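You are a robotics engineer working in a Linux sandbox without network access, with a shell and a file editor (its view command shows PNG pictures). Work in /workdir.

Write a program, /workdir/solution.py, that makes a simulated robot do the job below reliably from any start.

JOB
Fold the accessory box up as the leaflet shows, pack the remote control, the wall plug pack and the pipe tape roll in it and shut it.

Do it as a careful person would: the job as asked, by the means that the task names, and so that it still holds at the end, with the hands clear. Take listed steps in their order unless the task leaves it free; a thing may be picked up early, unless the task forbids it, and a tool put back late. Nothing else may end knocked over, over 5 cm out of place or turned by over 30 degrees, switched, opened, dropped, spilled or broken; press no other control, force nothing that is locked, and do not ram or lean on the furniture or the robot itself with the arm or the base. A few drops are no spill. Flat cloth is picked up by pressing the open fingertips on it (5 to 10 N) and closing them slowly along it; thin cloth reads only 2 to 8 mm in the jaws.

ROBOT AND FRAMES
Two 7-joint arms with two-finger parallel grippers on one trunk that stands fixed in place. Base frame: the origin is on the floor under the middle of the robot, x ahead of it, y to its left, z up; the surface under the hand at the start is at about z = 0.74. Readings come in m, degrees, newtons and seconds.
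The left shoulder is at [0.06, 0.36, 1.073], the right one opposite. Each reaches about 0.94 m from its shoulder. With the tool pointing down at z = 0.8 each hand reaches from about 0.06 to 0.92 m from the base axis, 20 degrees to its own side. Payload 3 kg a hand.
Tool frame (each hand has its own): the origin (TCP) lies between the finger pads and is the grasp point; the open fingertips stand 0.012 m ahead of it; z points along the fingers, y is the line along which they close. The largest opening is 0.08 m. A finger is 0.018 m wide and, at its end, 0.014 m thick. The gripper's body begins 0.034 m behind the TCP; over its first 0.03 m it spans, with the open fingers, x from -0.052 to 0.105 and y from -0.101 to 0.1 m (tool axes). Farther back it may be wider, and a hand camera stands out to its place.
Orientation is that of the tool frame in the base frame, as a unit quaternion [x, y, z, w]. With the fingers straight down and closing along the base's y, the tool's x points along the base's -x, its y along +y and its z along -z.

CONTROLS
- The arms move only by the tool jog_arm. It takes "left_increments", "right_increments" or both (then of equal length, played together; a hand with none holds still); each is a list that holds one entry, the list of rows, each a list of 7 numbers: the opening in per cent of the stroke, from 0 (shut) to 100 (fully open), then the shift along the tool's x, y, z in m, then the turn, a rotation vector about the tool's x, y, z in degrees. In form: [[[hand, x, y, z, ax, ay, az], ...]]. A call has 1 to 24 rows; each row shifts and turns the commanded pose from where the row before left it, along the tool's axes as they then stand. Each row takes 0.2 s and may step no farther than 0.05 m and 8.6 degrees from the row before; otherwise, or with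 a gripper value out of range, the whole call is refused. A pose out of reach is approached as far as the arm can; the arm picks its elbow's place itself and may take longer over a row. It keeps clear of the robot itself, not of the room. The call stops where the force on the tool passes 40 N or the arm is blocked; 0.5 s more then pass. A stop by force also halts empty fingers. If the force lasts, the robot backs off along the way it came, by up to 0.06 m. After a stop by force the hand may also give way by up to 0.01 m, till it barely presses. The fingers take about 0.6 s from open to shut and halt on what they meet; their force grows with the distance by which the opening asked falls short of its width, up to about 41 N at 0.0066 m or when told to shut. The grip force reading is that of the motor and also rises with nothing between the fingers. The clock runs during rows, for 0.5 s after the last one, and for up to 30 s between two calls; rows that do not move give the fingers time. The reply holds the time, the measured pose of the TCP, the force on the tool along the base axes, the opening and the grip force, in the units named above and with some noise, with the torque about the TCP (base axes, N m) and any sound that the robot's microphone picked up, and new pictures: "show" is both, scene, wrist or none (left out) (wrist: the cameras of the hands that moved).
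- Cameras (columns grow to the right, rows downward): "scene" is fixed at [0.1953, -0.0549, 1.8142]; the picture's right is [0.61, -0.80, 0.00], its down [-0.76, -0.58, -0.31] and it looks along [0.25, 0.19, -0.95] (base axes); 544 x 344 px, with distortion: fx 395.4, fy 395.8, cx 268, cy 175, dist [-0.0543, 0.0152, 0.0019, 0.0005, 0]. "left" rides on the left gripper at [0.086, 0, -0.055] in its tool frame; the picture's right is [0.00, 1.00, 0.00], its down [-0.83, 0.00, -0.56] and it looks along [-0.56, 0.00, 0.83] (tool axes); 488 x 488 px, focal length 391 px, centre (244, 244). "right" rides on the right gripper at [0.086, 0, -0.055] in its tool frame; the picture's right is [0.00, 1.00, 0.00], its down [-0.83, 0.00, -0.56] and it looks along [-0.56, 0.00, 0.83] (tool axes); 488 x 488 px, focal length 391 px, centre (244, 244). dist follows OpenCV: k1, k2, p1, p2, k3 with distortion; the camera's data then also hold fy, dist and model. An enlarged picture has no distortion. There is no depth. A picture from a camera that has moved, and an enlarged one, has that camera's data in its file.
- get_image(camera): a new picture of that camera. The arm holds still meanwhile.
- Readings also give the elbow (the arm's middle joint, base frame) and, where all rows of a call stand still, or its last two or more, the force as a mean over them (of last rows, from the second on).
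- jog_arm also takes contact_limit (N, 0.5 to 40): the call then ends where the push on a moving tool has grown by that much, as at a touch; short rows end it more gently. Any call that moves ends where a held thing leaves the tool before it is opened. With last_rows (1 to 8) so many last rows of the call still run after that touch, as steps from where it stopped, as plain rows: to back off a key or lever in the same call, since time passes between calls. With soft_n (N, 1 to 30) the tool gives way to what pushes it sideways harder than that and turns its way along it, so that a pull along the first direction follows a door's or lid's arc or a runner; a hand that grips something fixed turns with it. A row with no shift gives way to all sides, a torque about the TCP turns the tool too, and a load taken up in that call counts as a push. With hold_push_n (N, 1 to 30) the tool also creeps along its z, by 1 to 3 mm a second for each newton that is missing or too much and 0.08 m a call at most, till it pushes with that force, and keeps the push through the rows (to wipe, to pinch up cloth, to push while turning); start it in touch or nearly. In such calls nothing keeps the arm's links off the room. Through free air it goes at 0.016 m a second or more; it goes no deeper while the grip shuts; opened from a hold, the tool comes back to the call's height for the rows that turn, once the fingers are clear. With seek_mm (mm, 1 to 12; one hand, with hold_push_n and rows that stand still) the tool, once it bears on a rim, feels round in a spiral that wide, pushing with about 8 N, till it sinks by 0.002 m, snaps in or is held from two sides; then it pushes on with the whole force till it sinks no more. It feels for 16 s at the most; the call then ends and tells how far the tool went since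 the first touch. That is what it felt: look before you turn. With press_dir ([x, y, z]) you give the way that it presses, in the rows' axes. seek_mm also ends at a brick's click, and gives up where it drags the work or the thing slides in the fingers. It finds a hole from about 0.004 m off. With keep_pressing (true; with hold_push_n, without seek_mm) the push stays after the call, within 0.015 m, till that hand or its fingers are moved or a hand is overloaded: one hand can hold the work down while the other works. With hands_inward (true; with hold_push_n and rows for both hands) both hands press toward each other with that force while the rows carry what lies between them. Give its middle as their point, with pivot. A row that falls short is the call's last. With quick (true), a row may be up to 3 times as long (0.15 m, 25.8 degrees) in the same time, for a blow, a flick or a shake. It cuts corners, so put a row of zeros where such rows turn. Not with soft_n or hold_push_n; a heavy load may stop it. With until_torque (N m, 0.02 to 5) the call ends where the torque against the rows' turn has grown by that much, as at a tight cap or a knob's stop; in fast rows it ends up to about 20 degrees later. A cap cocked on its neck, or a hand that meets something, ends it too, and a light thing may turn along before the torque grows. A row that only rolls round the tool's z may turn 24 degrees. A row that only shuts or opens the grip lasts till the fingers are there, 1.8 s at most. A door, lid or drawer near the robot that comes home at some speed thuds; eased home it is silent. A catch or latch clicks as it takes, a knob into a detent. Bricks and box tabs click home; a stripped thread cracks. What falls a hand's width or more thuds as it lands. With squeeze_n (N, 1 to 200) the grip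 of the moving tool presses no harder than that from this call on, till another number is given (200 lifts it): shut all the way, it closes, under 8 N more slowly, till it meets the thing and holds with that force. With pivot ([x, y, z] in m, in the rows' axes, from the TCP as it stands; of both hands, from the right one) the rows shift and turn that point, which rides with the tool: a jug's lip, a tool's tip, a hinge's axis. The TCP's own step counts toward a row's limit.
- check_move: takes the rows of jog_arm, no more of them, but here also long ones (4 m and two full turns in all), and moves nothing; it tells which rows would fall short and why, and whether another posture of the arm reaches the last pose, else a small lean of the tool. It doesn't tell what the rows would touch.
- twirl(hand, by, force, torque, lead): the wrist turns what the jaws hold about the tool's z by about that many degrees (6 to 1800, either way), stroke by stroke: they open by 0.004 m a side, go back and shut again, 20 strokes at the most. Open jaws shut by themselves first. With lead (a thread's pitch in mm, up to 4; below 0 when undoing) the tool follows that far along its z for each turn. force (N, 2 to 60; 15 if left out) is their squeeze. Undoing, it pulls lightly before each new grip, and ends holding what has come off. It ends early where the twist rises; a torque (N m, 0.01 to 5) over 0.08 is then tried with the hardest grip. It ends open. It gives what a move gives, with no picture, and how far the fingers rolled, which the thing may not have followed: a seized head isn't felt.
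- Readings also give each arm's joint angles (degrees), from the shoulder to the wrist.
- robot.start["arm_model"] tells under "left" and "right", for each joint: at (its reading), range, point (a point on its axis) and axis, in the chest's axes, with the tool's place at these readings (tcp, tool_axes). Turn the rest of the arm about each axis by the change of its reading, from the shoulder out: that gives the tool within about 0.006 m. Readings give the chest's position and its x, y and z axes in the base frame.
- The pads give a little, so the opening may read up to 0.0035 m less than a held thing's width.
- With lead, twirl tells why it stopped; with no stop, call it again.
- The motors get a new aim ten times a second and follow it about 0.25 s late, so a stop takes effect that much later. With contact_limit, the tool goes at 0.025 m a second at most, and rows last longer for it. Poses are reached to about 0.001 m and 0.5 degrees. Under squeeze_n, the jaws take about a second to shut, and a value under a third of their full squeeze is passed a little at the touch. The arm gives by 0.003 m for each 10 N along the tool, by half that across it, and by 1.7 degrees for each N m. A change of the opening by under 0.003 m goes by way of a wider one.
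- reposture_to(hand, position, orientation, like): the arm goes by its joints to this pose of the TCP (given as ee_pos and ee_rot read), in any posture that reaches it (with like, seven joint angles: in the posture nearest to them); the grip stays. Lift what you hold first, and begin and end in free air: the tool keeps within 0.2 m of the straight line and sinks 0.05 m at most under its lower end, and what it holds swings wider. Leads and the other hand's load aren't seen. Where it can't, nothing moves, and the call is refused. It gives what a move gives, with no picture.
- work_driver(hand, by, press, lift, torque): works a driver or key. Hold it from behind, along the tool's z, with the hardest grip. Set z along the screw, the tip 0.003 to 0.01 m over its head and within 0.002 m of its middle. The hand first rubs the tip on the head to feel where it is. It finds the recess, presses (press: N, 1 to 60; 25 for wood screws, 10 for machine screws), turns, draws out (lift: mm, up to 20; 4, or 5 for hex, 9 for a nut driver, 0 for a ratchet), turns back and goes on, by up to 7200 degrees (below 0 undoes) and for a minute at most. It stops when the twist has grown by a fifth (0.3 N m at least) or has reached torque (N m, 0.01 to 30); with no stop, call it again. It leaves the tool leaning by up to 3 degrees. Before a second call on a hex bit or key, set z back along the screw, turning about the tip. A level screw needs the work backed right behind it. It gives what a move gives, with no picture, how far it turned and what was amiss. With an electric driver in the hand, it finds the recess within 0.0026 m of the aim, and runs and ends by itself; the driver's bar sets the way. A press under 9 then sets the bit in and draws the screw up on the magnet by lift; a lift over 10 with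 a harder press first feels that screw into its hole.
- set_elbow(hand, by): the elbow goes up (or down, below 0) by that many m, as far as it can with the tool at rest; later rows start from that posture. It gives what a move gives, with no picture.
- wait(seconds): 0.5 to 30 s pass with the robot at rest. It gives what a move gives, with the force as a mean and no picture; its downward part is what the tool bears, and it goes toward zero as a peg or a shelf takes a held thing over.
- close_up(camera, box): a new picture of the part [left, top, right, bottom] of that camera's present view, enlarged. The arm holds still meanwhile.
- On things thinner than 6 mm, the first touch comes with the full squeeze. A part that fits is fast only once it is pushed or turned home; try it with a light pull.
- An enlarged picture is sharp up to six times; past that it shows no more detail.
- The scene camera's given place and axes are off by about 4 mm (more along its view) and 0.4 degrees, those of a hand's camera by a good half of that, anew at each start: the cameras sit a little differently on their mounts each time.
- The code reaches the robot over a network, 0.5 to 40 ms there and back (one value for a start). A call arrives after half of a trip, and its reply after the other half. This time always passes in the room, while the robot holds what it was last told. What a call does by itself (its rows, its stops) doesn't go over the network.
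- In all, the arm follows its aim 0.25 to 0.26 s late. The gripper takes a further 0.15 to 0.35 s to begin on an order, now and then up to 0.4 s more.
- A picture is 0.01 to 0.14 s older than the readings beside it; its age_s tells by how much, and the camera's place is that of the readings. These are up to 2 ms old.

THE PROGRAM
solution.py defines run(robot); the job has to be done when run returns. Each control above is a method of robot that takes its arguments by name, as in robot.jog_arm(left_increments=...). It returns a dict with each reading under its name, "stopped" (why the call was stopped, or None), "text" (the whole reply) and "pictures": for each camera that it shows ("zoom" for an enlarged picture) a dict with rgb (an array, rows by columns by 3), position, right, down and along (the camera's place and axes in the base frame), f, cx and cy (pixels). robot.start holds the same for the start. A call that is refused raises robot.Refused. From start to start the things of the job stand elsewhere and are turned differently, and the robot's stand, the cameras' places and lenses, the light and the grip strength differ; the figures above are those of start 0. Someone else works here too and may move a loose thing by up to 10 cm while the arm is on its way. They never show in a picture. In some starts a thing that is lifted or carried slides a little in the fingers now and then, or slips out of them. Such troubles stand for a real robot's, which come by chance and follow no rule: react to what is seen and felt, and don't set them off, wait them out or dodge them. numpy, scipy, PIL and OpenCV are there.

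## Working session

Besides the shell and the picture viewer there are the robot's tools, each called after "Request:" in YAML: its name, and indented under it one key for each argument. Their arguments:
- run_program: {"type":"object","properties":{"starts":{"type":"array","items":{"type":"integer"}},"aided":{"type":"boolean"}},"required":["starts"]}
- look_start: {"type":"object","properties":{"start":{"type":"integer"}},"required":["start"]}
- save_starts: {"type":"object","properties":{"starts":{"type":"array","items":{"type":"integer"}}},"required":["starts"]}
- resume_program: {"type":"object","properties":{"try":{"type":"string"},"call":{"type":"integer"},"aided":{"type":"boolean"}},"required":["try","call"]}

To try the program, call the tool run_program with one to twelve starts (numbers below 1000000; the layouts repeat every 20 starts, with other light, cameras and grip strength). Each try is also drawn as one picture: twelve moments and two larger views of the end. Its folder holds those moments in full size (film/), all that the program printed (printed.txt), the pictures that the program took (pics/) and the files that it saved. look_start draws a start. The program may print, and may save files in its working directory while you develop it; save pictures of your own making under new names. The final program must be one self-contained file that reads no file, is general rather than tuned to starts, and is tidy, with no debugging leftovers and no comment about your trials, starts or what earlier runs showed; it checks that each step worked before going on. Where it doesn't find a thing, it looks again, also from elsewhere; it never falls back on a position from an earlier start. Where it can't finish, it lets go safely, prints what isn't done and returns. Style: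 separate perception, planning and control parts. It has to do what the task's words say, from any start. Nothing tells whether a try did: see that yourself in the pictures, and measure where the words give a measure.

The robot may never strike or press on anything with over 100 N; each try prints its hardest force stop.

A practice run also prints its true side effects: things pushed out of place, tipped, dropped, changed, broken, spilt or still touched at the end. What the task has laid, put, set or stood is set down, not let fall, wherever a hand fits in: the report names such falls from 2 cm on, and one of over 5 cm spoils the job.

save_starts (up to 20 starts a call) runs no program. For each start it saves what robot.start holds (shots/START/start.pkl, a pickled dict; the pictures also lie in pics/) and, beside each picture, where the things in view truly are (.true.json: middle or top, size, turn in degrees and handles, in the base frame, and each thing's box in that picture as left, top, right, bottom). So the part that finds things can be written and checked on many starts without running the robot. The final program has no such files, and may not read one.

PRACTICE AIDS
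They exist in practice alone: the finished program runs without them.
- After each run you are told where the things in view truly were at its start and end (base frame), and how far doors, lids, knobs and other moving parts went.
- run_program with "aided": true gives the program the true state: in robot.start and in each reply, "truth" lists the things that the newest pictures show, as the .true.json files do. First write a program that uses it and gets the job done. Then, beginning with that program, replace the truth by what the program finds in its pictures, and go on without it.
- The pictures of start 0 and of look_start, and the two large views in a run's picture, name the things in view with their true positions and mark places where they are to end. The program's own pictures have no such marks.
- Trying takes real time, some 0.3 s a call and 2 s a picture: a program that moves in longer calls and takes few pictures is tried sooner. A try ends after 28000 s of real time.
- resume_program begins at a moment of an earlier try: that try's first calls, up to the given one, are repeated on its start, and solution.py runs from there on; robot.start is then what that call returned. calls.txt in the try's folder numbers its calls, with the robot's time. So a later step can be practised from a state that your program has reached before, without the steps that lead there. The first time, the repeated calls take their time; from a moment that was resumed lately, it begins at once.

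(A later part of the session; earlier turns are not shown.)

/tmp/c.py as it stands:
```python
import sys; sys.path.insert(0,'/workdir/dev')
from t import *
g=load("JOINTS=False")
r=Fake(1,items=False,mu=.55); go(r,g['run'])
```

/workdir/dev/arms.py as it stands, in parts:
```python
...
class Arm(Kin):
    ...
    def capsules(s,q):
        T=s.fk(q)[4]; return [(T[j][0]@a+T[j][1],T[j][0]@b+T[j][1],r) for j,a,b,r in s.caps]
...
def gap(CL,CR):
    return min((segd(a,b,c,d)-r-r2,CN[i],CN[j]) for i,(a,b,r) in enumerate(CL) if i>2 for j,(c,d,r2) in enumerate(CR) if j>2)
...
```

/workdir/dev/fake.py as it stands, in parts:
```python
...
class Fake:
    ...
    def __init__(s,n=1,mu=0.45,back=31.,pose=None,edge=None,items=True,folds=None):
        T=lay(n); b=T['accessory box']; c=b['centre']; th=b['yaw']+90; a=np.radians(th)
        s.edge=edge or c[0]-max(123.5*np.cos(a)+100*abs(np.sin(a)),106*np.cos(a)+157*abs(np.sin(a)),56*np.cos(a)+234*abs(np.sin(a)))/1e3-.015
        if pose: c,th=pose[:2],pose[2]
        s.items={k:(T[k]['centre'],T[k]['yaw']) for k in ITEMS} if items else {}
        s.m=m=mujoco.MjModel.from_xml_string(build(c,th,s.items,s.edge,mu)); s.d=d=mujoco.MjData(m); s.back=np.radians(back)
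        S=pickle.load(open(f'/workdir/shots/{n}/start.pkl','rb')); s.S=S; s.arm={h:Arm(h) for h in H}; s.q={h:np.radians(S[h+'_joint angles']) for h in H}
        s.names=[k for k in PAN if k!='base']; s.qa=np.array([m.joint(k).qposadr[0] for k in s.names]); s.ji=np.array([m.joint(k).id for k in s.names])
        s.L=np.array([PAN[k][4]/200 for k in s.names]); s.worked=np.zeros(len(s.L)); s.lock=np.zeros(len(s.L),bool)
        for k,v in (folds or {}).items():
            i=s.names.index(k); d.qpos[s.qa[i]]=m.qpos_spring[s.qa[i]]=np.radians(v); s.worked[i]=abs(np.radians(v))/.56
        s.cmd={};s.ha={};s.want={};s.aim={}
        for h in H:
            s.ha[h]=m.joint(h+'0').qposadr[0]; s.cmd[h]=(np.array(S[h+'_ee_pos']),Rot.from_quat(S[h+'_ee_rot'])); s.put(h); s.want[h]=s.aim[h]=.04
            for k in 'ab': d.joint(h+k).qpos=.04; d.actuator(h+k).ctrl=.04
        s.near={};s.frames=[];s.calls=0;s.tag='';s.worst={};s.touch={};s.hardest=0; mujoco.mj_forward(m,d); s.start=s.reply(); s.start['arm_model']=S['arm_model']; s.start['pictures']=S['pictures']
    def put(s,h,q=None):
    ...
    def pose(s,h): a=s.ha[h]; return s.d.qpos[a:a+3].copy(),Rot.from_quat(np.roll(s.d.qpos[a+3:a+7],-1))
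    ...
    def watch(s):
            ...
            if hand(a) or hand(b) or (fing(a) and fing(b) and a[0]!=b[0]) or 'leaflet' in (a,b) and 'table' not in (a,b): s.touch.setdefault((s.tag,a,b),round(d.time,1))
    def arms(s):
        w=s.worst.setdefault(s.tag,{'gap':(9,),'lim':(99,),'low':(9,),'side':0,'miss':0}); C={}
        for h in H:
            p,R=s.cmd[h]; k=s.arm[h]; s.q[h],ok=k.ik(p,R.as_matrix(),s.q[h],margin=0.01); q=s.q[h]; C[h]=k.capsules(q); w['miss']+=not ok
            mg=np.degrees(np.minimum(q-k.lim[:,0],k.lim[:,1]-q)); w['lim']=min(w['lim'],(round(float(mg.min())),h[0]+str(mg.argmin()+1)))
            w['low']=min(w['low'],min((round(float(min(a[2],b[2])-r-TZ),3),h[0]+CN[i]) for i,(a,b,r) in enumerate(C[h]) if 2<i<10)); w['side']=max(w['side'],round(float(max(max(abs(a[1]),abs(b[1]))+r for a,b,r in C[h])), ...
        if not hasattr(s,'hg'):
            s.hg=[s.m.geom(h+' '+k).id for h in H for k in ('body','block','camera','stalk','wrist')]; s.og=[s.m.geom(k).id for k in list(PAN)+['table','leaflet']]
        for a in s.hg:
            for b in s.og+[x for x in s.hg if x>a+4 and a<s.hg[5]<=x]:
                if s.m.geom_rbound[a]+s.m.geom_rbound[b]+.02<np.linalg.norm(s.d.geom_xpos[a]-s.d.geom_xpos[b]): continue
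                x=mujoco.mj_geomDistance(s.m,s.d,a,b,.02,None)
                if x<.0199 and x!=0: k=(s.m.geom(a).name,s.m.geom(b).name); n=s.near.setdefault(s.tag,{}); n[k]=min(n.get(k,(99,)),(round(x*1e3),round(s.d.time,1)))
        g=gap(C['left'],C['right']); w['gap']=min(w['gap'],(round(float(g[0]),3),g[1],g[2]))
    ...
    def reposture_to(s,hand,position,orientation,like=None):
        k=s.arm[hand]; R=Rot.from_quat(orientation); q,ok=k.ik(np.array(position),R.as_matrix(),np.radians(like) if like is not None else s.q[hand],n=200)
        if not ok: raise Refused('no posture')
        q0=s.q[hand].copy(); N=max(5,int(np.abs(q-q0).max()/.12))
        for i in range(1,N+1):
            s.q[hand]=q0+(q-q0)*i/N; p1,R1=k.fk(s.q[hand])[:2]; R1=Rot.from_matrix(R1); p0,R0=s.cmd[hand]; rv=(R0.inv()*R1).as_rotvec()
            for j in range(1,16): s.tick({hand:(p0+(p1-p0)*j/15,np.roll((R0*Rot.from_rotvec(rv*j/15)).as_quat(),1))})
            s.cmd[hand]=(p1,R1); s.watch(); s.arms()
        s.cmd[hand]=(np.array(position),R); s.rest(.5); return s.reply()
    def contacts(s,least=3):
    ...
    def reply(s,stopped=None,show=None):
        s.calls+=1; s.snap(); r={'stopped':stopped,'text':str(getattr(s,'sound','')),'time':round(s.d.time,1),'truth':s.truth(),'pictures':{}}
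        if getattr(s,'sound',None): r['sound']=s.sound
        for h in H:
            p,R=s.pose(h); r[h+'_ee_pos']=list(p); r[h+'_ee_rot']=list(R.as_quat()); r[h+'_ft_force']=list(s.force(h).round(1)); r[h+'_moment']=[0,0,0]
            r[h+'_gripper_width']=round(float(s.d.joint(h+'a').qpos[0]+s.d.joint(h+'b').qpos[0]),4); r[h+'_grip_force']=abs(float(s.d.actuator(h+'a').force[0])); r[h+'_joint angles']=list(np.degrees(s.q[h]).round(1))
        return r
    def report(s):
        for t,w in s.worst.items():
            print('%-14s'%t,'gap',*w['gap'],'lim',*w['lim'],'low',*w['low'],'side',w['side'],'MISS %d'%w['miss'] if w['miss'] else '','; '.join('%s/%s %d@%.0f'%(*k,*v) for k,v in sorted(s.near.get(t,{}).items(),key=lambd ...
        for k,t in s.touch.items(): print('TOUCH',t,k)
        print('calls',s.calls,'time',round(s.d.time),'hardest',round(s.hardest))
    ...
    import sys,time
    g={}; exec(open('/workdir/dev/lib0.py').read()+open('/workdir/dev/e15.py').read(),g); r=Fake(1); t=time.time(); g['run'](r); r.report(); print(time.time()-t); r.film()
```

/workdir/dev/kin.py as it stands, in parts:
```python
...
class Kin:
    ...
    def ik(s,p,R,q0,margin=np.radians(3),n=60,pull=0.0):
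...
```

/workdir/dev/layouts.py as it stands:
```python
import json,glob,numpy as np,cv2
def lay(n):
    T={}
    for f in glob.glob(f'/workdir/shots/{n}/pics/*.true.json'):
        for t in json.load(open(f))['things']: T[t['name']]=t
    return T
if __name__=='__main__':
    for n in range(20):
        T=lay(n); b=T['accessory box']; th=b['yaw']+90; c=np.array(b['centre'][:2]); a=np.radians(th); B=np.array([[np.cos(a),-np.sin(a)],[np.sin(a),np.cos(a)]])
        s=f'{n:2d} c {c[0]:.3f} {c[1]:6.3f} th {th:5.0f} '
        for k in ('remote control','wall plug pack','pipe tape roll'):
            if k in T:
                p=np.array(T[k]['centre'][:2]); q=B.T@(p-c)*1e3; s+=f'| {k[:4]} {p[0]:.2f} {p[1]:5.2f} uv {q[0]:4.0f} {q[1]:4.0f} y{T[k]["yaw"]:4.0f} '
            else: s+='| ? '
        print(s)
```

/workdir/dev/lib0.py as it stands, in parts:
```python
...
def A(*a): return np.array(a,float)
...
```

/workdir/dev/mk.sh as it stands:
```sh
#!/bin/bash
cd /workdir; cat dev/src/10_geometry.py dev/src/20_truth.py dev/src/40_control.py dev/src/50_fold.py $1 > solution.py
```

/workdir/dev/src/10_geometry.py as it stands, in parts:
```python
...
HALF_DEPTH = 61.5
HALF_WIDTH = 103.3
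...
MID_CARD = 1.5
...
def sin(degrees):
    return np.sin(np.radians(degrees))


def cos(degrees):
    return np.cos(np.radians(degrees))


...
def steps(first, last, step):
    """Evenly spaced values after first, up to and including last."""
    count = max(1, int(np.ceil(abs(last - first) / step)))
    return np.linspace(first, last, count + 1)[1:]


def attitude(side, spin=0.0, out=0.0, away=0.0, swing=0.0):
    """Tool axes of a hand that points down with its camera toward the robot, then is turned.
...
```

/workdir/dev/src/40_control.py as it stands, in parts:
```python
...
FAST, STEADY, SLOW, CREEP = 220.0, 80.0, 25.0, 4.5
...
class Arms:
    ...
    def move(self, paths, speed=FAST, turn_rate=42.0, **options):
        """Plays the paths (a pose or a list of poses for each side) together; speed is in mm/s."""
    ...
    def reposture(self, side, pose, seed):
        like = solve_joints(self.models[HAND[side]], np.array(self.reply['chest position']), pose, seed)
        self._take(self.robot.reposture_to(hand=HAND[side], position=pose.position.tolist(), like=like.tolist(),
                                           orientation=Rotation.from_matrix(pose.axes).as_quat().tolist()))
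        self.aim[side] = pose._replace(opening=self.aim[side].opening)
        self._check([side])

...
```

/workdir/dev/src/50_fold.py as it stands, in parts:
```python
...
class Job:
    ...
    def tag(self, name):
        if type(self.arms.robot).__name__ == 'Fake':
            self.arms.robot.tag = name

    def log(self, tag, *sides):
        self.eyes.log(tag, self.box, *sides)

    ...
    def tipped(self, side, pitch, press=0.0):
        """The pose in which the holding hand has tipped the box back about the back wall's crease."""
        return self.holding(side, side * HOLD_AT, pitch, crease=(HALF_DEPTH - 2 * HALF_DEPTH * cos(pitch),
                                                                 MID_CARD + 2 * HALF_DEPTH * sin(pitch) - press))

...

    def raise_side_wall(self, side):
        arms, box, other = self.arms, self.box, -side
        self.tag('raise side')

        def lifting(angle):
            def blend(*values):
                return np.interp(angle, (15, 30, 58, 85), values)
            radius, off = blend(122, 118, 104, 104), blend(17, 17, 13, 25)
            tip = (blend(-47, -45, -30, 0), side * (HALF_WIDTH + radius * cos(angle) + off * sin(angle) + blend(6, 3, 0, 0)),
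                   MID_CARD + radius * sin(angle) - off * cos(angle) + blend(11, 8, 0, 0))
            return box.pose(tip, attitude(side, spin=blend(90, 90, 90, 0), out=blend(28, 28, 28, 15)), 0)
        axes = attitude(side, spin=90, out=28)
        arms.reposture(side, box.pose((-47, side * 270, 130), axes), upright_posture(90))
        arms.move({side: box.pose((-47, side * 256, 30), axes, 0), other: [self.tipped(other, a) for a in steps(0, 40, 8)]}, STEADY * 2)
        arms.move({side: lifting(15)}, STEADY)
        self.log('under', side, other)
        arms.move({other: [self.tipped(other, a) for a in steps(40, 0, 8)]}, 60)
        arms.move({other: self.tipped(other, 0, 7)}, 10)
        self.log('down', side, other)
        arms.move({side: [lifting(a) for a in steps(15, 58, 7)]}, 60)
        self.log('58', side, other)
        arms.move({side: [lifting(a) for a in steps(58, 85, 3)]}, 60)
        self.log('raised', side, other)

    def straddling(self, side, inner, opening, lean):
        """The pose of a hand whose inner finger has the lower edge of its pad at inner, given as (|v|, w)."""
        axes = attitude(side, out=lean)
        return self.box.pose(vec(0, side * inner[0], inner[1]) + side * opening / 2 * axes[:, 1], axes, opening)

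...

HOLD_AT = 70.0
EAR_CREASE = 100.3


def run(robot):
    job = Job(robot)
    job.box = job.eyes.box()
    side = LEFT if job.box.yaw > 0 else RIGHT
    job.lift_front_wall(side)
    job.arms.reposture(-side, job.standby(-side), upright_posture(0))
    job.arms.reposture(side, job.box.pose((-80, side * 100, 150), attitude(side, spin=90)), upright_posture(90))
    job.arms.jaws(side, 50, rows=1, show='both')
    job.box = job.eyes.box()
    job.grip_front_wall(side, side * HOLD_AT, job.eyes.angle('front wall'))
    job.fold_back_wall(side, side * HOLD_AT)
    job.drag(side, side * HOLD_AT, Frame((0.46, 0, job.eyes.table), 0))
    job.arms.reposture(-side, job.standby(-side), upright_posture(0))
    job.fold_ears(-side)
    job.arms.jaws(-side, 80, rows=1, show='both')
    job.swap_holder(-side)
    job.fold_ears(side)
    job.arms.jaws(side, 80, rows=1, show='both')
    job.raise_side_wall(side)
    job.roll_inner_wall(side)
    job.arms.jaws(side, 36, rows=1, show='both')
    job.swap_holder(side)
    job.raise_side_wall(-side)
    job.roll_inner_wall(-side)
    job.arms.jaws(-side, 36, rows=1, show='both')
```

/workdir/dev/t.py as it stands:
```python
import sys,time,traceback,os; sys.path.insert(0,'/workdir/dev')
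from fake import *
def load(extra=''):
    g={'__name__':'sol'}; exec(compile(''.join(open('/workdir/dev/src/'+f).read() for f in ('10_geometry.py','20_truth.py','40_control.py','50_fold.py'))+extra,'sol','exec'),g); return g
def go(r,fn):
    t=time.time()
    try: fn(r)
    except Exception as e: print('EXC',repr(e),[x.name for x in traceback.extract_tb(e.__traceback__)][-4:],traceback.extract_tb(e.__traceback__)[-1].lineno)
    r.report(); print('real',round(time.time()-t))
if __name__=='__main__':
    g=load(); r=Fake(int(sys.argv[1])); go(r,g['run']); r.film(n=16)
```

View /workdir/runs/030_start1/film.png

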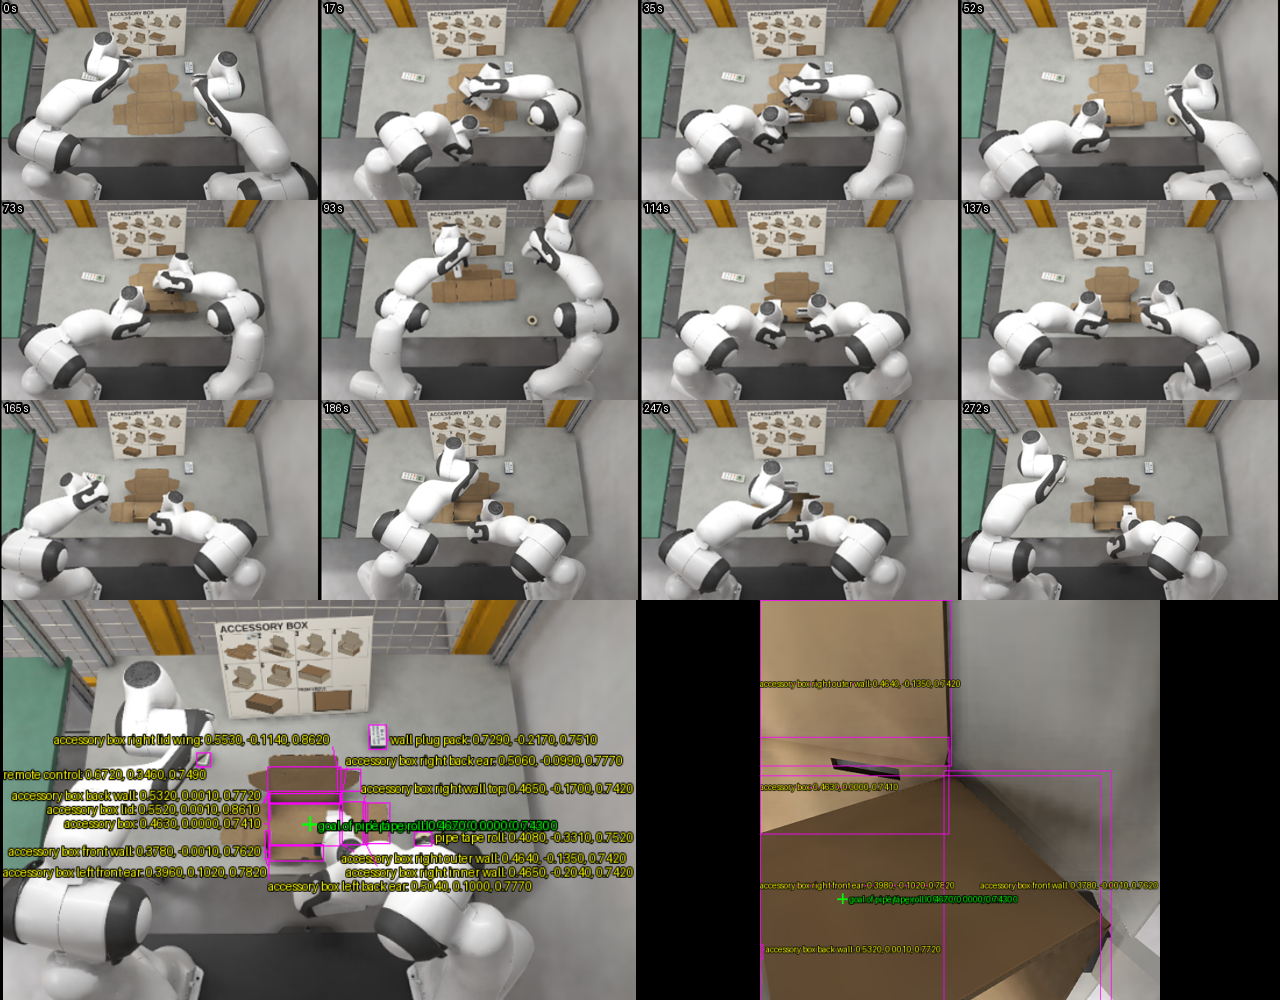

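```bash
cd /workdir/dev; python3 - <<'E'
s=open('fake.py').read()
s=s.replace("    def arms(s):\n","    def arms(s,ev=None):\n        s.track.append((s.tag,ev,{h:(s.cmd[h][0].copy(),s.cmd[h][1].as_matrix()) for h in H}))\n")
s=s.replace("s.near={};","s.track=[];s.near={};")
s=s.replace("s.cmd[hand]=(p1,R1); s.watch(); s.arms()\n        s.cmd[hand]=(np.array(position),R);","s.cmd[hand]=(p1,R1); s.watch(); s.arms(); s.track.pop()\n        s.cmd[hand]=(np.array(position),R); s.arms((hand,q.copy()));")
open('fake.py','w').write(s)
s=open('src/50_fold.py').read()
a=s.index("    def raise_side_wall"); b=s.index("    def straddling")
s=s[:a]+'''    def lifting(self, side, angle):
        """The pose of a shut hand that bears the side flap from below."""
        def blend(*values):
            return np.interp(angle, (15, 30, 58, 85), values)
        radius, off = blend(122, 118, 104, 104), blend(17, 17, 13, 25)
        tip = (blend(-47, -45, -30, 0), side * (HALF_WIDTH + radius * cos(angle) + off * sin(angle) + blend(6, 3, 0, 0)),
               MID_CARD + radius * sin(angle) - off * cos(angle) + blend(11, 8, 0, 0))
        return self.box.pose(tip, attitude(side, spin=blend(90, 90, 90, 0), out=blend(28, 28, 28, 15)), 0)

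    def raise_side_wall(self, side, straighten):
        arms, box, other = self.arms, self.box, -side
        self.tag('raise side')
        axes = attitude(side, spin=90, out=28)
        beside = box.pose((-47, side * 256, 30), axes, 0)
        arms.reposture(side, box.pose((-47, side * 270, 130), axes), RAISING_POSTURE)
        arms.move({side: beside, other: [self.tipped(other, a) for a in steps(0, 40, 8)]}, STEADY * 2)
        arms.move({side: self.lifting(side, 15)}, STEADY)
        self.log('under', side, other)
        arms.move({other: [self.tipped(other, a) for a in steps(40, 0, 8)]}, 60)
        arms.move({other: self.tipped(other, 0, 5)}, 10)
        self.log('down', side, other)
        arms.move({side: [self.lifting(side, a) for a in steps(15, 58, 7)]}, 60)
        self.log('58', side, other)
        if straighten:
            self.tag('nudge')

            def behind(angle, v=122.0):
                return box.pose((HALF_DEPTH + 135 * cos(angle) + 28, side * v, 135 * sin(angle)), axes)
            arms.move({side: [self.lifting(side, 30), box.pose((-47, side * 265, 70), axes),
                              box.pose((0, side * 255, 150), axes), behind(58, 190), behind(58)]})
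            arms.move({side: [behind(a) for a in steps(58, 97, 8)]}, STEADY)
            self.log('nudged', side)
            arms.move({side: [behind(70), behind(70, 190)]}, STEADY)
            arms.move({side: [box.pose((0, side * 255, 150), axes), box.pose((-47, side * 265, 70), axes), beside]})
            self.log('back', side)
            arms.move({side: [self.lifting(side, a) for a in steps(8, 58, 7)]}, 60)
            self.tag('raise side')
        arms.move({side: [self.lifting(side, a) for a in steps(58, 85, 3)]}, 60)
        self.log('raised', side, other)

'''+s[b:]
s=s.replace("job.raise_side_wall(side)","job.raise_side_wall(side, True)").replace("job.raise_side_wall(-side)","job.raise_side_wall(-side, False)")
s=s.replace("HOLD_AT = 70.0\n","HOLD_AT = 70.0\nRAISING_POSTURE = (0, 26, 25, 140, 55, 1, -51)\n")
open('src/50_fold.py','w').write(s)
E
cat > post.py <<'E'
"""posture planner on a recorded Fake track"""
import numpy as np,pickle,sys
from arms import Arm,gap
H=('left','right'); A={h:Arm(h) for h in H}
def follow(h,track,i0,i1,q):
    Q=[];k=A[h]
    for i in range(i0,i1):
        if Q and np.allclose(track[i][2][h][0],track[i-1][2][h][0],atol=1e-6) and np.allclose(track[i][2][h][1],track[i-1][2][h][1],atol=1e-6): Q.append(q); continue
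        q,ok=k.ik(*track[i][2][h],q,margin=.01)
        if not ok: return Q+[None]*(i1-i)
        Q.append(q)
    return Q
def manifold(h,p,R,n=60):
    k=A[h]; out=[]; rng=np.random.default_rng(0)
    for i in range(n*3):
        q,ok=k.ik(p,R,np.radians([rng.uniform(-30,90),rng.uniform(0,50),rng.uniform(-60,70),130,rng.uniform(-120,120),rng.uniform(-20,60),rng.uniform(-180,100)]),n=80)
        if ok and q[1]>-.5 and abs(q[2])<1.6 and all(np.abs(q-x).max()>.2 for x in out): out.append(q)
    return sorted(out,key=lambda q:q[2])
def base(track,q0):
    Q={}
    for h in H:
        ev=[i for i,t in enumerate(track) if t[1] and t[1][0]==h]; b=[0]+ev+[len(track)]; Q[h]=[]
        for i0,i1 in zip(b,b[1:]): Q[h]+=follow(h,track,i0,i1,track[i0][1][1] if i0 in ev else q0[h]) if i1>i0 else []
    return Q
def score(h,track,i0,Qh,Q):
    o=H[1-H.index(h)]; k=A[h]; g=(9,);lim=(99,);side=0;jump=0;last=None
    for j,q in enumerate(Qh):
        if q is None: return 'MISS at '+track[i0+j][0]
        if last is not None: jump=max(jump,np.degrees(np.abs(q-last).max()))
        last=q; mg=np.degrees(np.minimum(q-k.lim[:,0],k.lim[:,1]-q)); lim=min(lim,(round(mg.min()),int(mg.argmin()+1),track[i0+j][0]))
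        if j%3 or Q[o][i0+j] is None: continue
        C=k.capsules(q); x=gap(C,A[o].capsules(Q[o][i0+j])); g=min(g,(round(float(x[0]),3),x[1],x[2],track[i0+j][0])); side=max(side,max(max(abs(a[1]),abs(b[1]))+r for a,b,r in C))
    return f'gap {g} lim {lim} side {side:.2f} jump {jump:.0f} end {np.degrees(last).round().astype(int).tolist()}'
if __name__=='__main__':
    track,q0=pickle.load(open('/tmp/track.pkl','rb')); Q=base(track,q0); E=[i for i,t in enumerate(track) if t[1]]
    for n,i in enumerate(E):
        h,q=track[i][1]; nx=[j for j in E if j>i and track[j][1][0]==h]; i1=nx[0] if nx else len(track)
        print(n,h,track[i+1][0],np.degrees(q).round().astype(int).tolist(),score(h,track,i,Q[h][i:i1],Q))
        if str(n) in sys.argv[1:]:
            print('   from',np.degrees(Q[h][i-1]).round().astype(int).tolist())
            for c in manifold(h,*track[i][2][h]): print('     ',np.degrees(c).round().astype(int).tolist(),score(h,track,i,follow(h,track,i,i1,c),Q))
E
python3 - <<'E'
s=open('/workdir/dev/t.py').read()
s=s.replace("    r.report();","    pickle.dump((r.track,{h:np.radians(r.S[h+'_joint angles']) for h in H}),open('/tmp/track.pkl','wb'))\n    r.report();")
open('/workdir/dev/t.py','w').write(s)
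E
cd /workdir/dev; python3 /tmp/c.py 2>&1 | cut -c1-220; python3 post.py
```

```text
EXC KeyError('chest position') ['go', 'run', 'lift_front_wall', 'reposture'] 235
calls 1 time 0 hardest 0
real 0
```

```bash
cd /workdir/dev; sed -i "s/r={'stopped':stopped,/r={'chest position':[0,0,1.073],'stopped':stopped,/" fake.py; python3 /tmp/c.py 2>&1 | cut -c1-220; python3 post.py
```

```text
   7.6 at edge box [2, 0, 1] y-0.1  | l [-130.7, 30.0, 1.1] F[0, 0, 0] o-0.0 | r [48.0, 30.0, 12.0] F[0, 0, 0] o-0.0
  11.6 pinned box [2, 0, 1] y-0.1  | l [-130.7, 30.0, 1.0] F[0, 0, 0] o-0.0 | r [47.7, 29.9, 8.4] F[7, 0, 24] o-0.0
  15.3 loaded box [2, 0, 1] y-0.1  | l [-130.5, 30.1, 1.1] F[-17, 0, 0] o-0.0 | r [47.5, 29.9, 8.4] F[6, 0, 24] o-0.0
  16.8 arc 8 box [0, 0, 1] y-0.1 fw=8 | l [-131.8, 30.1, 9.3] F[-16, 0, -1] o-0.0 | r [45.5, 29.9, 8.4] F[6, 0, 24] o-0.0
  18.1 arc 14 box [0, 0, 2] y-0.1 fw=13 | l [-130.7, 30.1, 15.7] F[-17, 0, -1] o-0.0 | r [45.6, 29.9, 8.4] F[6, 0, 24] o-0.0
  19.4 arc 20 box [0, 0, 1] y-0.1 fw=20 | l [-128.5, 30.1, 22.5] F[-17, 0, 1] o-0.0 | r [45.6, 29.9, 8.4] F[6, 0, 24] o-0.0
  20.8 arc 28 box [0, 0, 1] y-0.1 fw=29 | l [-124.3, 30.1, 31.6] F[-16, 0, 3] o-0.0 | r [45.5, 29.9, 8.4] F[6, 0, 24] o-0.0
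  22.3 arc 37 box [0, 0, 1] y-0.1 fw=39 | l [-118.0, 30.1, 40.9] F[-14, 0, 6] o-0.0 | r [45.5, 29.9, 8.4] F[6, 0, 24] o-0.0
  23.8 arc 46 box [0, 0, 1] y-0.2 fw=49 | l [-110.2, 30.1, 48.7] F[-12, 0, 8] o-0.0 | r [45.4, 29.8, 8.4] F[6, 0, 24] o-0.0
  25.3 arc 54 box [0, 0, 1] y-0.2 fw=58 | l [-102.2, 30.1, 54.5] F[-11, 0, 10] o-0.0 | r [45.3, 29.8, 8.4] F[6, 0, 24] o-0.0
  27.6 backed box [0, 0, 1] y-0.2 fw=26 | l [-138.0, 30.0, 10.0] F[0, 0, 0] o-0.0 | r [45.1, 29.8, 8.4] F[5, 0, 24] o-0.0
  36.0 pushed box [0, 0, 1] y-0.2 fw=116 | l [-49.7, 41.5, 47.9] F[-4, -1, 2] o-0.0 | r [44.6, 29.9, 8.4] F[4, 0, 24] o-0.0
  41.0 front up box [0, 0, 1] y-0.2 fw=65
  50.7 gripped box [0, 0, 1] y-0.0 fw=90 | l [-61.8, 70.0, 29.9] F[-1, 0, 1] o2.3
  60.2 pinned box [0, 0, 1] y-0.0 fw=90 | l [-61.8, 70.0, 30.0] F[-1, 0, 1] o2.3 | r [114.0, -80.0, 8.2] F[0, 0, 14] o-0.0
  62.7 50 box [21, 2, 52] y-0.8 t45 bw=40 fw=45 l=6 | l [-20.3, 71.8, 124.7] F[-6, 4, 2] o2.4 | r [115.0, -80.3, 8.4] F[2, -1, 15] o-0.0
  65.6 100 box [72, 1, 62] y178.7 t97 bw=97 fw=4 | l [86.0, 70.3, 151.3] F[-2, 1, 13] o2.4 | r [114.7, -80.3, 8.2] F[2, 0, 14] o-0.0
  66.9 unpinned box [72, 1, 62] y179.1 t97 bw=97 fw=4 | l [86.0, 70.3, 151.2] F[-2, 1, 13] o2.4 | r [114.7, -80.2, 11.2] F[0, 0, 0] o-0.0
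  72.3 128 box [101, 0, 52] y179.3 t125 bw=125 | l [153.1, 69.4, 124.7] F[2, -1, 8] o2.4
  73.6 over 136 box [107, 0, 46] y179.4 t134 bw=133 fw=-8 | l [166.8, 69.4, 113.4] F[2, -1, 8] o2.4
  74.9 over 144 box [113, 0, 42] y179.5 t141 bw=140 fw=-16 l=2 | l [178.1, 69.6, 102.7] F[3, -1, 13] o2.4
  76.2 over 152.0 box [119, 0, 38] y179.7 t151 bw=145 fw=-25 l=6 rbe=-3 | l [189.5, 69.9, 90.1] F[8, 0, 17] o2.4
  82.1 over box [119, 0, 39] y179.9 t152 bw=145 fw=-26 l=7 rbe=-4 | l [189.1, 70.3, 89.4] F[7, 0, 16] o2.4
  89.7 returned box [0, 0, 2] y-0.1 t1 bw=71 fw=89 | l [-61.9, 70.0, 30.2] F[-1, 0, 2] o2.3
  90.8 dragged box [-1, 0, 2] y-0.2 t1 bw=75 fw=89 | l [-61.9, 69.8, 30.1] F[-1, 0, 1] o2.3
 105.4 front ear box [0, 1, 2] y0.1 t1 bw=75 fw=89 rfe=151 | r [-31.0, -118.1, 36.5] F[1, 0, 1] o80.0 | l [-61.7, 70.6, 29.6] F[-1, 1, 0] o2.3
 107.7 left it box [-1, -1, 2] y-0.3 t1 bw=76 fw=89 rfe=74
 114.8 back ear 80 box [0, 1, 11] y-0.1 t9 bw=82 fw=89 rbe=71 rfe=74 | r [52.3, -164.1, 34.4] F[1, -2, -1] o79.8 | l [-56.8, 70.6, 46.9] F[-1, 2, 1] o2.3
 120.8 back ear box [1, 1, 11] y0.3 t9 bw=67 fw=89 rbe=152 rfe=74 | r [49.0, -112.9, 41.6] F[-1, -1, 1] o79.9 | l [-56.4, 70.4, 47.0] F[0, 1, 2] o2.3
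 124.6 left it box [0, 1, 2] y0.2 t1 bw=70 fw=89 rbe=85 rfe=74
 131.0 both box [0, 0, 2] y0.1 t1 bw=70 fw=89 rbe=85 rfe=74 | r [-61.3, -70.0, 29.5] F[0, 0, 0] o2.3 | l [-61.5, 70.2, 30.1] F[0, 0, 1] o2.3
 133.6 swapped box [0, 0, 3] y0.1 t1 bw=70 fw=88 rbe=85 rfe=74 | r [-61.4, -70.0, 30.0] F[0, 0, 1] o2.3
 144.6 front ear box [0, 0, 3] y-0.1 t1 bw=71 fw=89 lfe=152 rbe=85 rfe=74 | l [-31.0, 118.1, 36.5] F[1, 0, 1] o80.0 | r [-61.7, -70.6, 29.6] F[-1, -1, 0] o2.3
 146.9 left it box [-1, 1, 3] y0.3 t1 bw=74 fw=88 lfe=77 rbe=85 rfe=74
 154.0 back ear 80 box [1, 0, 12] y0.0 t9 bw=81 fw=88 lbe=71 lfe=77 rbe=85 rfe=74 | l [54.2, 164.1, 35.5] F[1, 2, -1] o79.8 | r [-56.7, -70.7, 46.9] F[-1, -2, 1] o2.3
 160.0 back ear box [1, 0, 11] y-0.3 t9 bw=67 fw=88 lbe=153 lfe=77 rbe=85 rfe=74 | l [50.8, 112.9, 42.0] F[-1, 1, 1] o79.9 | r [-56.3, -70.4, 47.0] F[0, -1, 1] o2.3
 163.8 left it box [0, 0, 3] y-0.2 t1 bw=69 fw=88 lbe=86 lfe=77 rbe=85 rfe=74
 171.3 under box [16, 0, 42] y-0.1 t41 bw=69 fw=88 lbe=86 lfe=77 rbe=85 rfe=74 | l [-47.0, 231.5, 27.7] F[0, 0, 0] o-0.0 | r [-14.3, -70.1, 102.5] F[1, 0, 1] o2.3
 174.9 down box [1, 0, 2] y-0.4 bw=69 fw=90 lbe=86 lfe=77 liw=6 low=10 lwt=7 rbe=85 rfe=74 | l [-47.2, 232.2, 27.3] F[0, 1, -1] o-0.0 | r [-61.4, -70.4, 26.9] F[0, -1, 5] o2.3
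 178.2 58 box [1, -1, 3] y-0.4 t1 bw=69 fw=89 lbe=86 lfe=78 liw=11 low=18 lwt=62 rbe=85 rfe=74 | l [-30.3, 170.5, 82.4] F[-1, 2, -1] o-0.0 | r [-61.5, -70.9, 27.3] F[0, -2, 6] o2.4
 184.0 nudged box [0, 0, 1] y0.2 bw=92 fw=90 lbe=86 lfe=78 llw=3 low=3 lwt=28 l=5 rbe=85 rfe=74 | l [73.5, 122.2, 134.0] F[1, 0, 0] o-0.0
 188.4 back box [0, 0, 1] y0.1 bw=81 fw=90 lbe=86 lfe=78 low=3 lwt=28 rbe=85 rfe=74 | l [-47.0, 256.0, 30.0] F[0, 0, 0] o-0.0
 196.4 raised box [1, -1, 1] y-0.1 bw=80 fw=90 lbe=85 lfe=79 low=2 lwt=31 rbe=84 rfe=74 | l [-0.0, 137.3, 102.9] F[0, 0, 0] o-0.0 | r [-61.2, -70.2, 25.8] F[0, 0, 3] o2.3
 199.8 over box [1, -1, 1] y-0.1 bw=80 fw=90 lbe=85 lfe=79 low=2 lwt=31 rbe=84 rfe=74 | l [-0.0, 95.0, 75.8] F[0, 0, 0] o56.0 | r [-61.2, -70.2, 25.7] F[0, 0, 3] o2.3
 201.3 level box [1, -1, 1] y-0.1 bw=80 fw=90 lbe=85 lfe=81 low=2 lwt=31 rbe=84 rfe=74 | l [0.0, 83.1, 48.8] F[0, 0, 0] o56.0 | r [-61.2, -70.1, 26.0] F[0, 0, 3] o2.3
 203.2 down box [1, 0, 1] y-0.1 bw=80 fw=90 lbe=85 lfe=85 low=2 lwt=31 rbe=84 rfe=74 | l [0.0, 91.5, 26.9] F[0, 0, 0] o31.0 | r [-61.3, -70.1, 25.8] F[0, 0, 3] o2.3
 204.9 nearly box [1, 0, 1] y-0.2 bw=80 fw=90 lbe=85 lfe=86 low=2 lwt=31 rbe=84 rfe=74 | l [0.0, 99.6, 26.0] F[0, 0, 0] o12.0 | r [-61.4, -70.2, 26.4] F[0, 0, 4] o2.3
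 206.2 squeezed box [1, 0, 1] y-0.2 bw=80 fw=90 lbe=85 lfe=90 low=2 lwt=31 rbe=84 rfe=74 | l [-0.1, 100.7, 26.1] F[-1, 4, 1] o2.2 | r [-61.3, -70.3, 26.6] F[0, -1, 4] o2.3
None False
 207.3 opened box [1, 0, 1] y-0.3 bw=80 fw=90 lbe=85 lfe=85 low=2 lwt=31 rbe=84 rfe=74 | l [-0.0, 100.3, 26.0] F[0, 0, 0] o24.0 | r [-61.4, -70.3, 26.6] F[0, 0, 5] o2.3
 209.5 rolled box [1, 0, 3] y-0.2 t2 bw=80 fw=88 lbe=85 lfe=85 low=2 lwt=31 rbe=84 rfe=74 | r [-61.3, -70.2, 30.0] F[0, 0, 1] o2.3
 215.9 both box [0, 1, 4] y-0.0 t2 bw=80 fw=88 lbe=85 lfe=85 low=2 lwt=30 rbe=84 rfe=74 | l [-61.3, 70.0, 29.5] F[0, 0, 0] o2.3 | r [-61.4, -70.2, 30.0] F[0, 0, 1] o2.3
 218.5 swapped box [0, 1, 4] y-0.0 t2 bw=80 fw=88 lbe=85 lfe=85 low=2 lwt=30 rbe=84 rfe=74 | l [-61.4, 70.0, 30.0] F[0, 0, 1] o2.3
 225.0 under box [16, 1, 43] y-0.0 t42 bw=72 fw=88 lbe=85 lfe=85 low=2 lwt=30 rbe=84 rfe=74 | r [-47.0, -231.5, 27.7] F[0, 0, 0] o-0.0 | l [-14.3, 69.9, 102.5] F[1, 0, 1] o2.3
 228.6 down box [1, 2, 2] y0.4 bw=73 fw=89 lbe=85 lfe=85 low=2 lwt=30 rbe=84 rfe=74 riw=6 row=10 rwt=6 | r [-47.2, -232.2, 27.3] F[0, -1, -1] o-0.0 | l [-61.4, 70.4, 25.8] F[0, 1, 3] o2.3
 231.9 58 box [1, 2, 2] y0.3 bw=72 fw=90 lbe=85 lfe=85 low=2 lwt=30 rbe=84 rfe=74 rwt=32 | r [-30.0, -169.5, 82.8] F[0, 0, 0] o-0.0 | l [-61.1, 70.7, 25.9] F[1, 1, 3] o2.3
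 236.0 raised box [1, 2, 1] y0.2 bw=72 fw=90 lbe=85 lfe=85 low=3 lwt=30 rbe=84 rfe=75 rwt=31 | r [-0.0, -137.3, 102.9] F[0, 0, 0] o-0.0 | l [-61.1, 70.3, 26.5] F[1, 0, 4] o2.3
 239.4 over box [1, 2, 1] y0.1 bw=72 fw=90 lbe=85 lfe=85 low=3 lwt=30 rbe=84 rfe=75 rwt=31 | r [-0.0, -95.0, 75.8] F[0, 0, 0] o56.0 | l [-61.0, 70.2, 26.8] F[1, 0, 5] o2.3
 240.9 level box [1, 2, 1] y0.1 bw=72 fw=90 lbe=85 lfe=85 low=3 lwt=30 rbe=84 rfe=76 rwt=31 | r [1.0, -83.5, 54.0] F[2, -1, 12] o55.8 | l [-60.6, 70.2, 26.9] F[2, 0, 5] o2.3
 242.8 down box [1, 2, 1] y0.1 bw=72 fw=90 lbe=85 lfe=85 low=2 lwt=30 rbe=84 rfe=85 rwt=31 | r [-0.0, -91.5, 26.9] F[0, 0, 0] o31.0 | l [-61.2, 70.1, 26.8] F[0, 0, 5] o2.3
 244.5 nearly box [1, 1, 1] y0.3 bw=72 fw=90 lbe=85 lfe=85 low=2 lwt=30 rbe=84 rfe=85 rwt=31 | r [-0.0, -99.5, 26.0] F[0, 0, 0] o12.0 | l [-61.5, 70.1, 26.8] F[0, 0, 5] o2.3
 245.8 squeezed box [1, 1, 1] y0.3 bw=72 fw=90 lbe=85 lfe=85 low=2 lwt=30 rbe=84 rfe=90 rwt=31 | r [0.0, -99.7, 26.0] F[0, 0, 0] o2.2 | l [-61.5, 70.0, 26.7] F[0, 0, 5] o2.3
None False
 246.9 opened box [1, 1, 1] y0.3 bw=72 fw=90 lbe=85 lfe=85 low=2 lwt=30 rbe=84 rfe=85 rwt=31 | r [0.0, -100.3, 26.0] F[0, 0, 0] o24.0 | l [-61.5, 70.0, 26.7] F[0, 0, 5] o2.3
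 249.1 rolled box [0, 1, 3] y0.2 t2 bw=72 fw=88 lbe=85 lfe=85 low=2 lwt=30 rbe=84 rfe=84 rwt=31 | l [-61.4, 70.2, 30.0] F[0, 0, 1] o2.3
lift           gap 0.058 l7 l5b lim 22 l4 low 0.053 rl7 side 0.48  left body/right camera 10@2; left block/right camera 11@32
grip           gap 0.257 l7 bulge lim 22 l4 low 0.114 ll7 side 0.48  left body/front wall 10@50
back pin       gap 0.104 hand hand lim 27 l4 low 0.077 rl7 side 0.48  left body/front wall 10@51
back swing     gap 0.054 l7 bulge lim 25 r7 low 0.077 rl7 side 0.5  left body/front wall 9@62; right block/base 10@66; right block/right outer wall 10@66; left body/left front ear 11@68
back over      gap 0.249 bulge hand lim 25 r7 low 0.143 ll7 side 0.5  left body/front wall 9@70; left body/left front ear 11@70
back return    gap 0.251 bulge hand lim 23 l4 low 0.114 ll7 side 0.5  left body/front wall 8@82; left body/left front ear 10@82
drag           gap 0.3 l7 hand lim 24 l4 low 0.114 ll7 side 0.5  left body/front wall 8@90; left body/left front ear 10@90
front ear      gap 0.041 bulge bulge lim 11 l4 low 0.114 ll7 side 0.48  right body/front wall 7@134; right body/right back ear 7@146; left body/front wall 8@96; right body/right front ear 8@139
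back ear       gap -0.032 l5b bulge lim 19 l4 low 0.091 ll7 side 0.56  left block/left lid wing 0@150; right block/right lid wing 4@112; right camera/front wall 5@117; left camera/front wall 5@156
swap           gap -0.043 bulge bulge lim 14 l4 low 0.114 ll7 side 0.51  left body/front wall 5@215; right body/front wall 5@216; right body/right front ear 6@216; left body/left front ear 7@215
raise side     gap 0.044 bulge l5b lim 14 r4 low 0.098 ll7 side 0.57  left body/left inner wall 2@172; right body/right inner wall 2@225; left body/front wall 5@219; right body/front wall 6@193
nudge          gap 0.093 bulge bulge lim 14 l4 low 0.097 ll7 side 0.58  right body/front wall 6@181; left body/left lid wing 7@182; right body/right back ear 8@179; right body/right front ear 8@180
roll           gap -0.028 bulge bulge lim 24 l4 low 0.109 ll7 side 0.48  right body/front wall 5@197; left body/front wall 6@236; right body/right front ear 7@204; right body/right back ear 7@204
calls 125 time 250 hardest 38
real 81
0 right lift [4, 13, 9, 121, 31, 74, 38] gap (0.058, 'l5b', 'l7', 'lift') lim (53, 2, 'lift') side 0.48 jump 5 end [5, 21, 10, 116, 31, 70, 39]
1 right lift [2, -19, 1, 149, 0, 51, 3] gap (0.218, 'bulge', 'l7', 'lift') lim (25, 4, 'grip') side 0.48 jump 0 end [2, -19, 1, 149, 0, 51, 3]
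2 left lift [25, -4, 16, 152, 2, 31, -47] gap (-0.032, 'l5b', 'bulge', 'back ear') lim (11, 4, 'front ear') side 0.54 jump 23 end [64, 2, -45, 152, 3, 26, 16]
3 right back pin [3, 25, 12, 101, 11, 72, -171] gap (0.054, 'bulge', 'l7', 'back swing') lim (25, 7, 'back over') side 0.50 jump 5 end [-7, 32, 7, 89, 8, 80, -184]
4 right front ear [2, -19, 1, 149, 0, 51, 3] gap (-0.043, 'bulge', 'bulge', 'swap') lim (11, 4, 'front ear') side 0.49 jump 25 end [87, -12, -64, 160, -11, 22, -56]
5 left raise side [-53, -13, 61, 159, 65, 45, -137] gap (-0.043, 'bulge', 'bulge', 'swap') lim (14, 4, 'nudge') side 0.58 jump 32 end [38, 20, 5, 148, 25, 8, -72]
6 right raise side [-53, -13, 61, 159, 65, 45, -137] gap (0.025, 'bulge', 'bulge', 'roll') lim (15, 4, 'raise side') side 0.57 jump 12 end [28, 1, -3, 148, 0, 31, 25]
```

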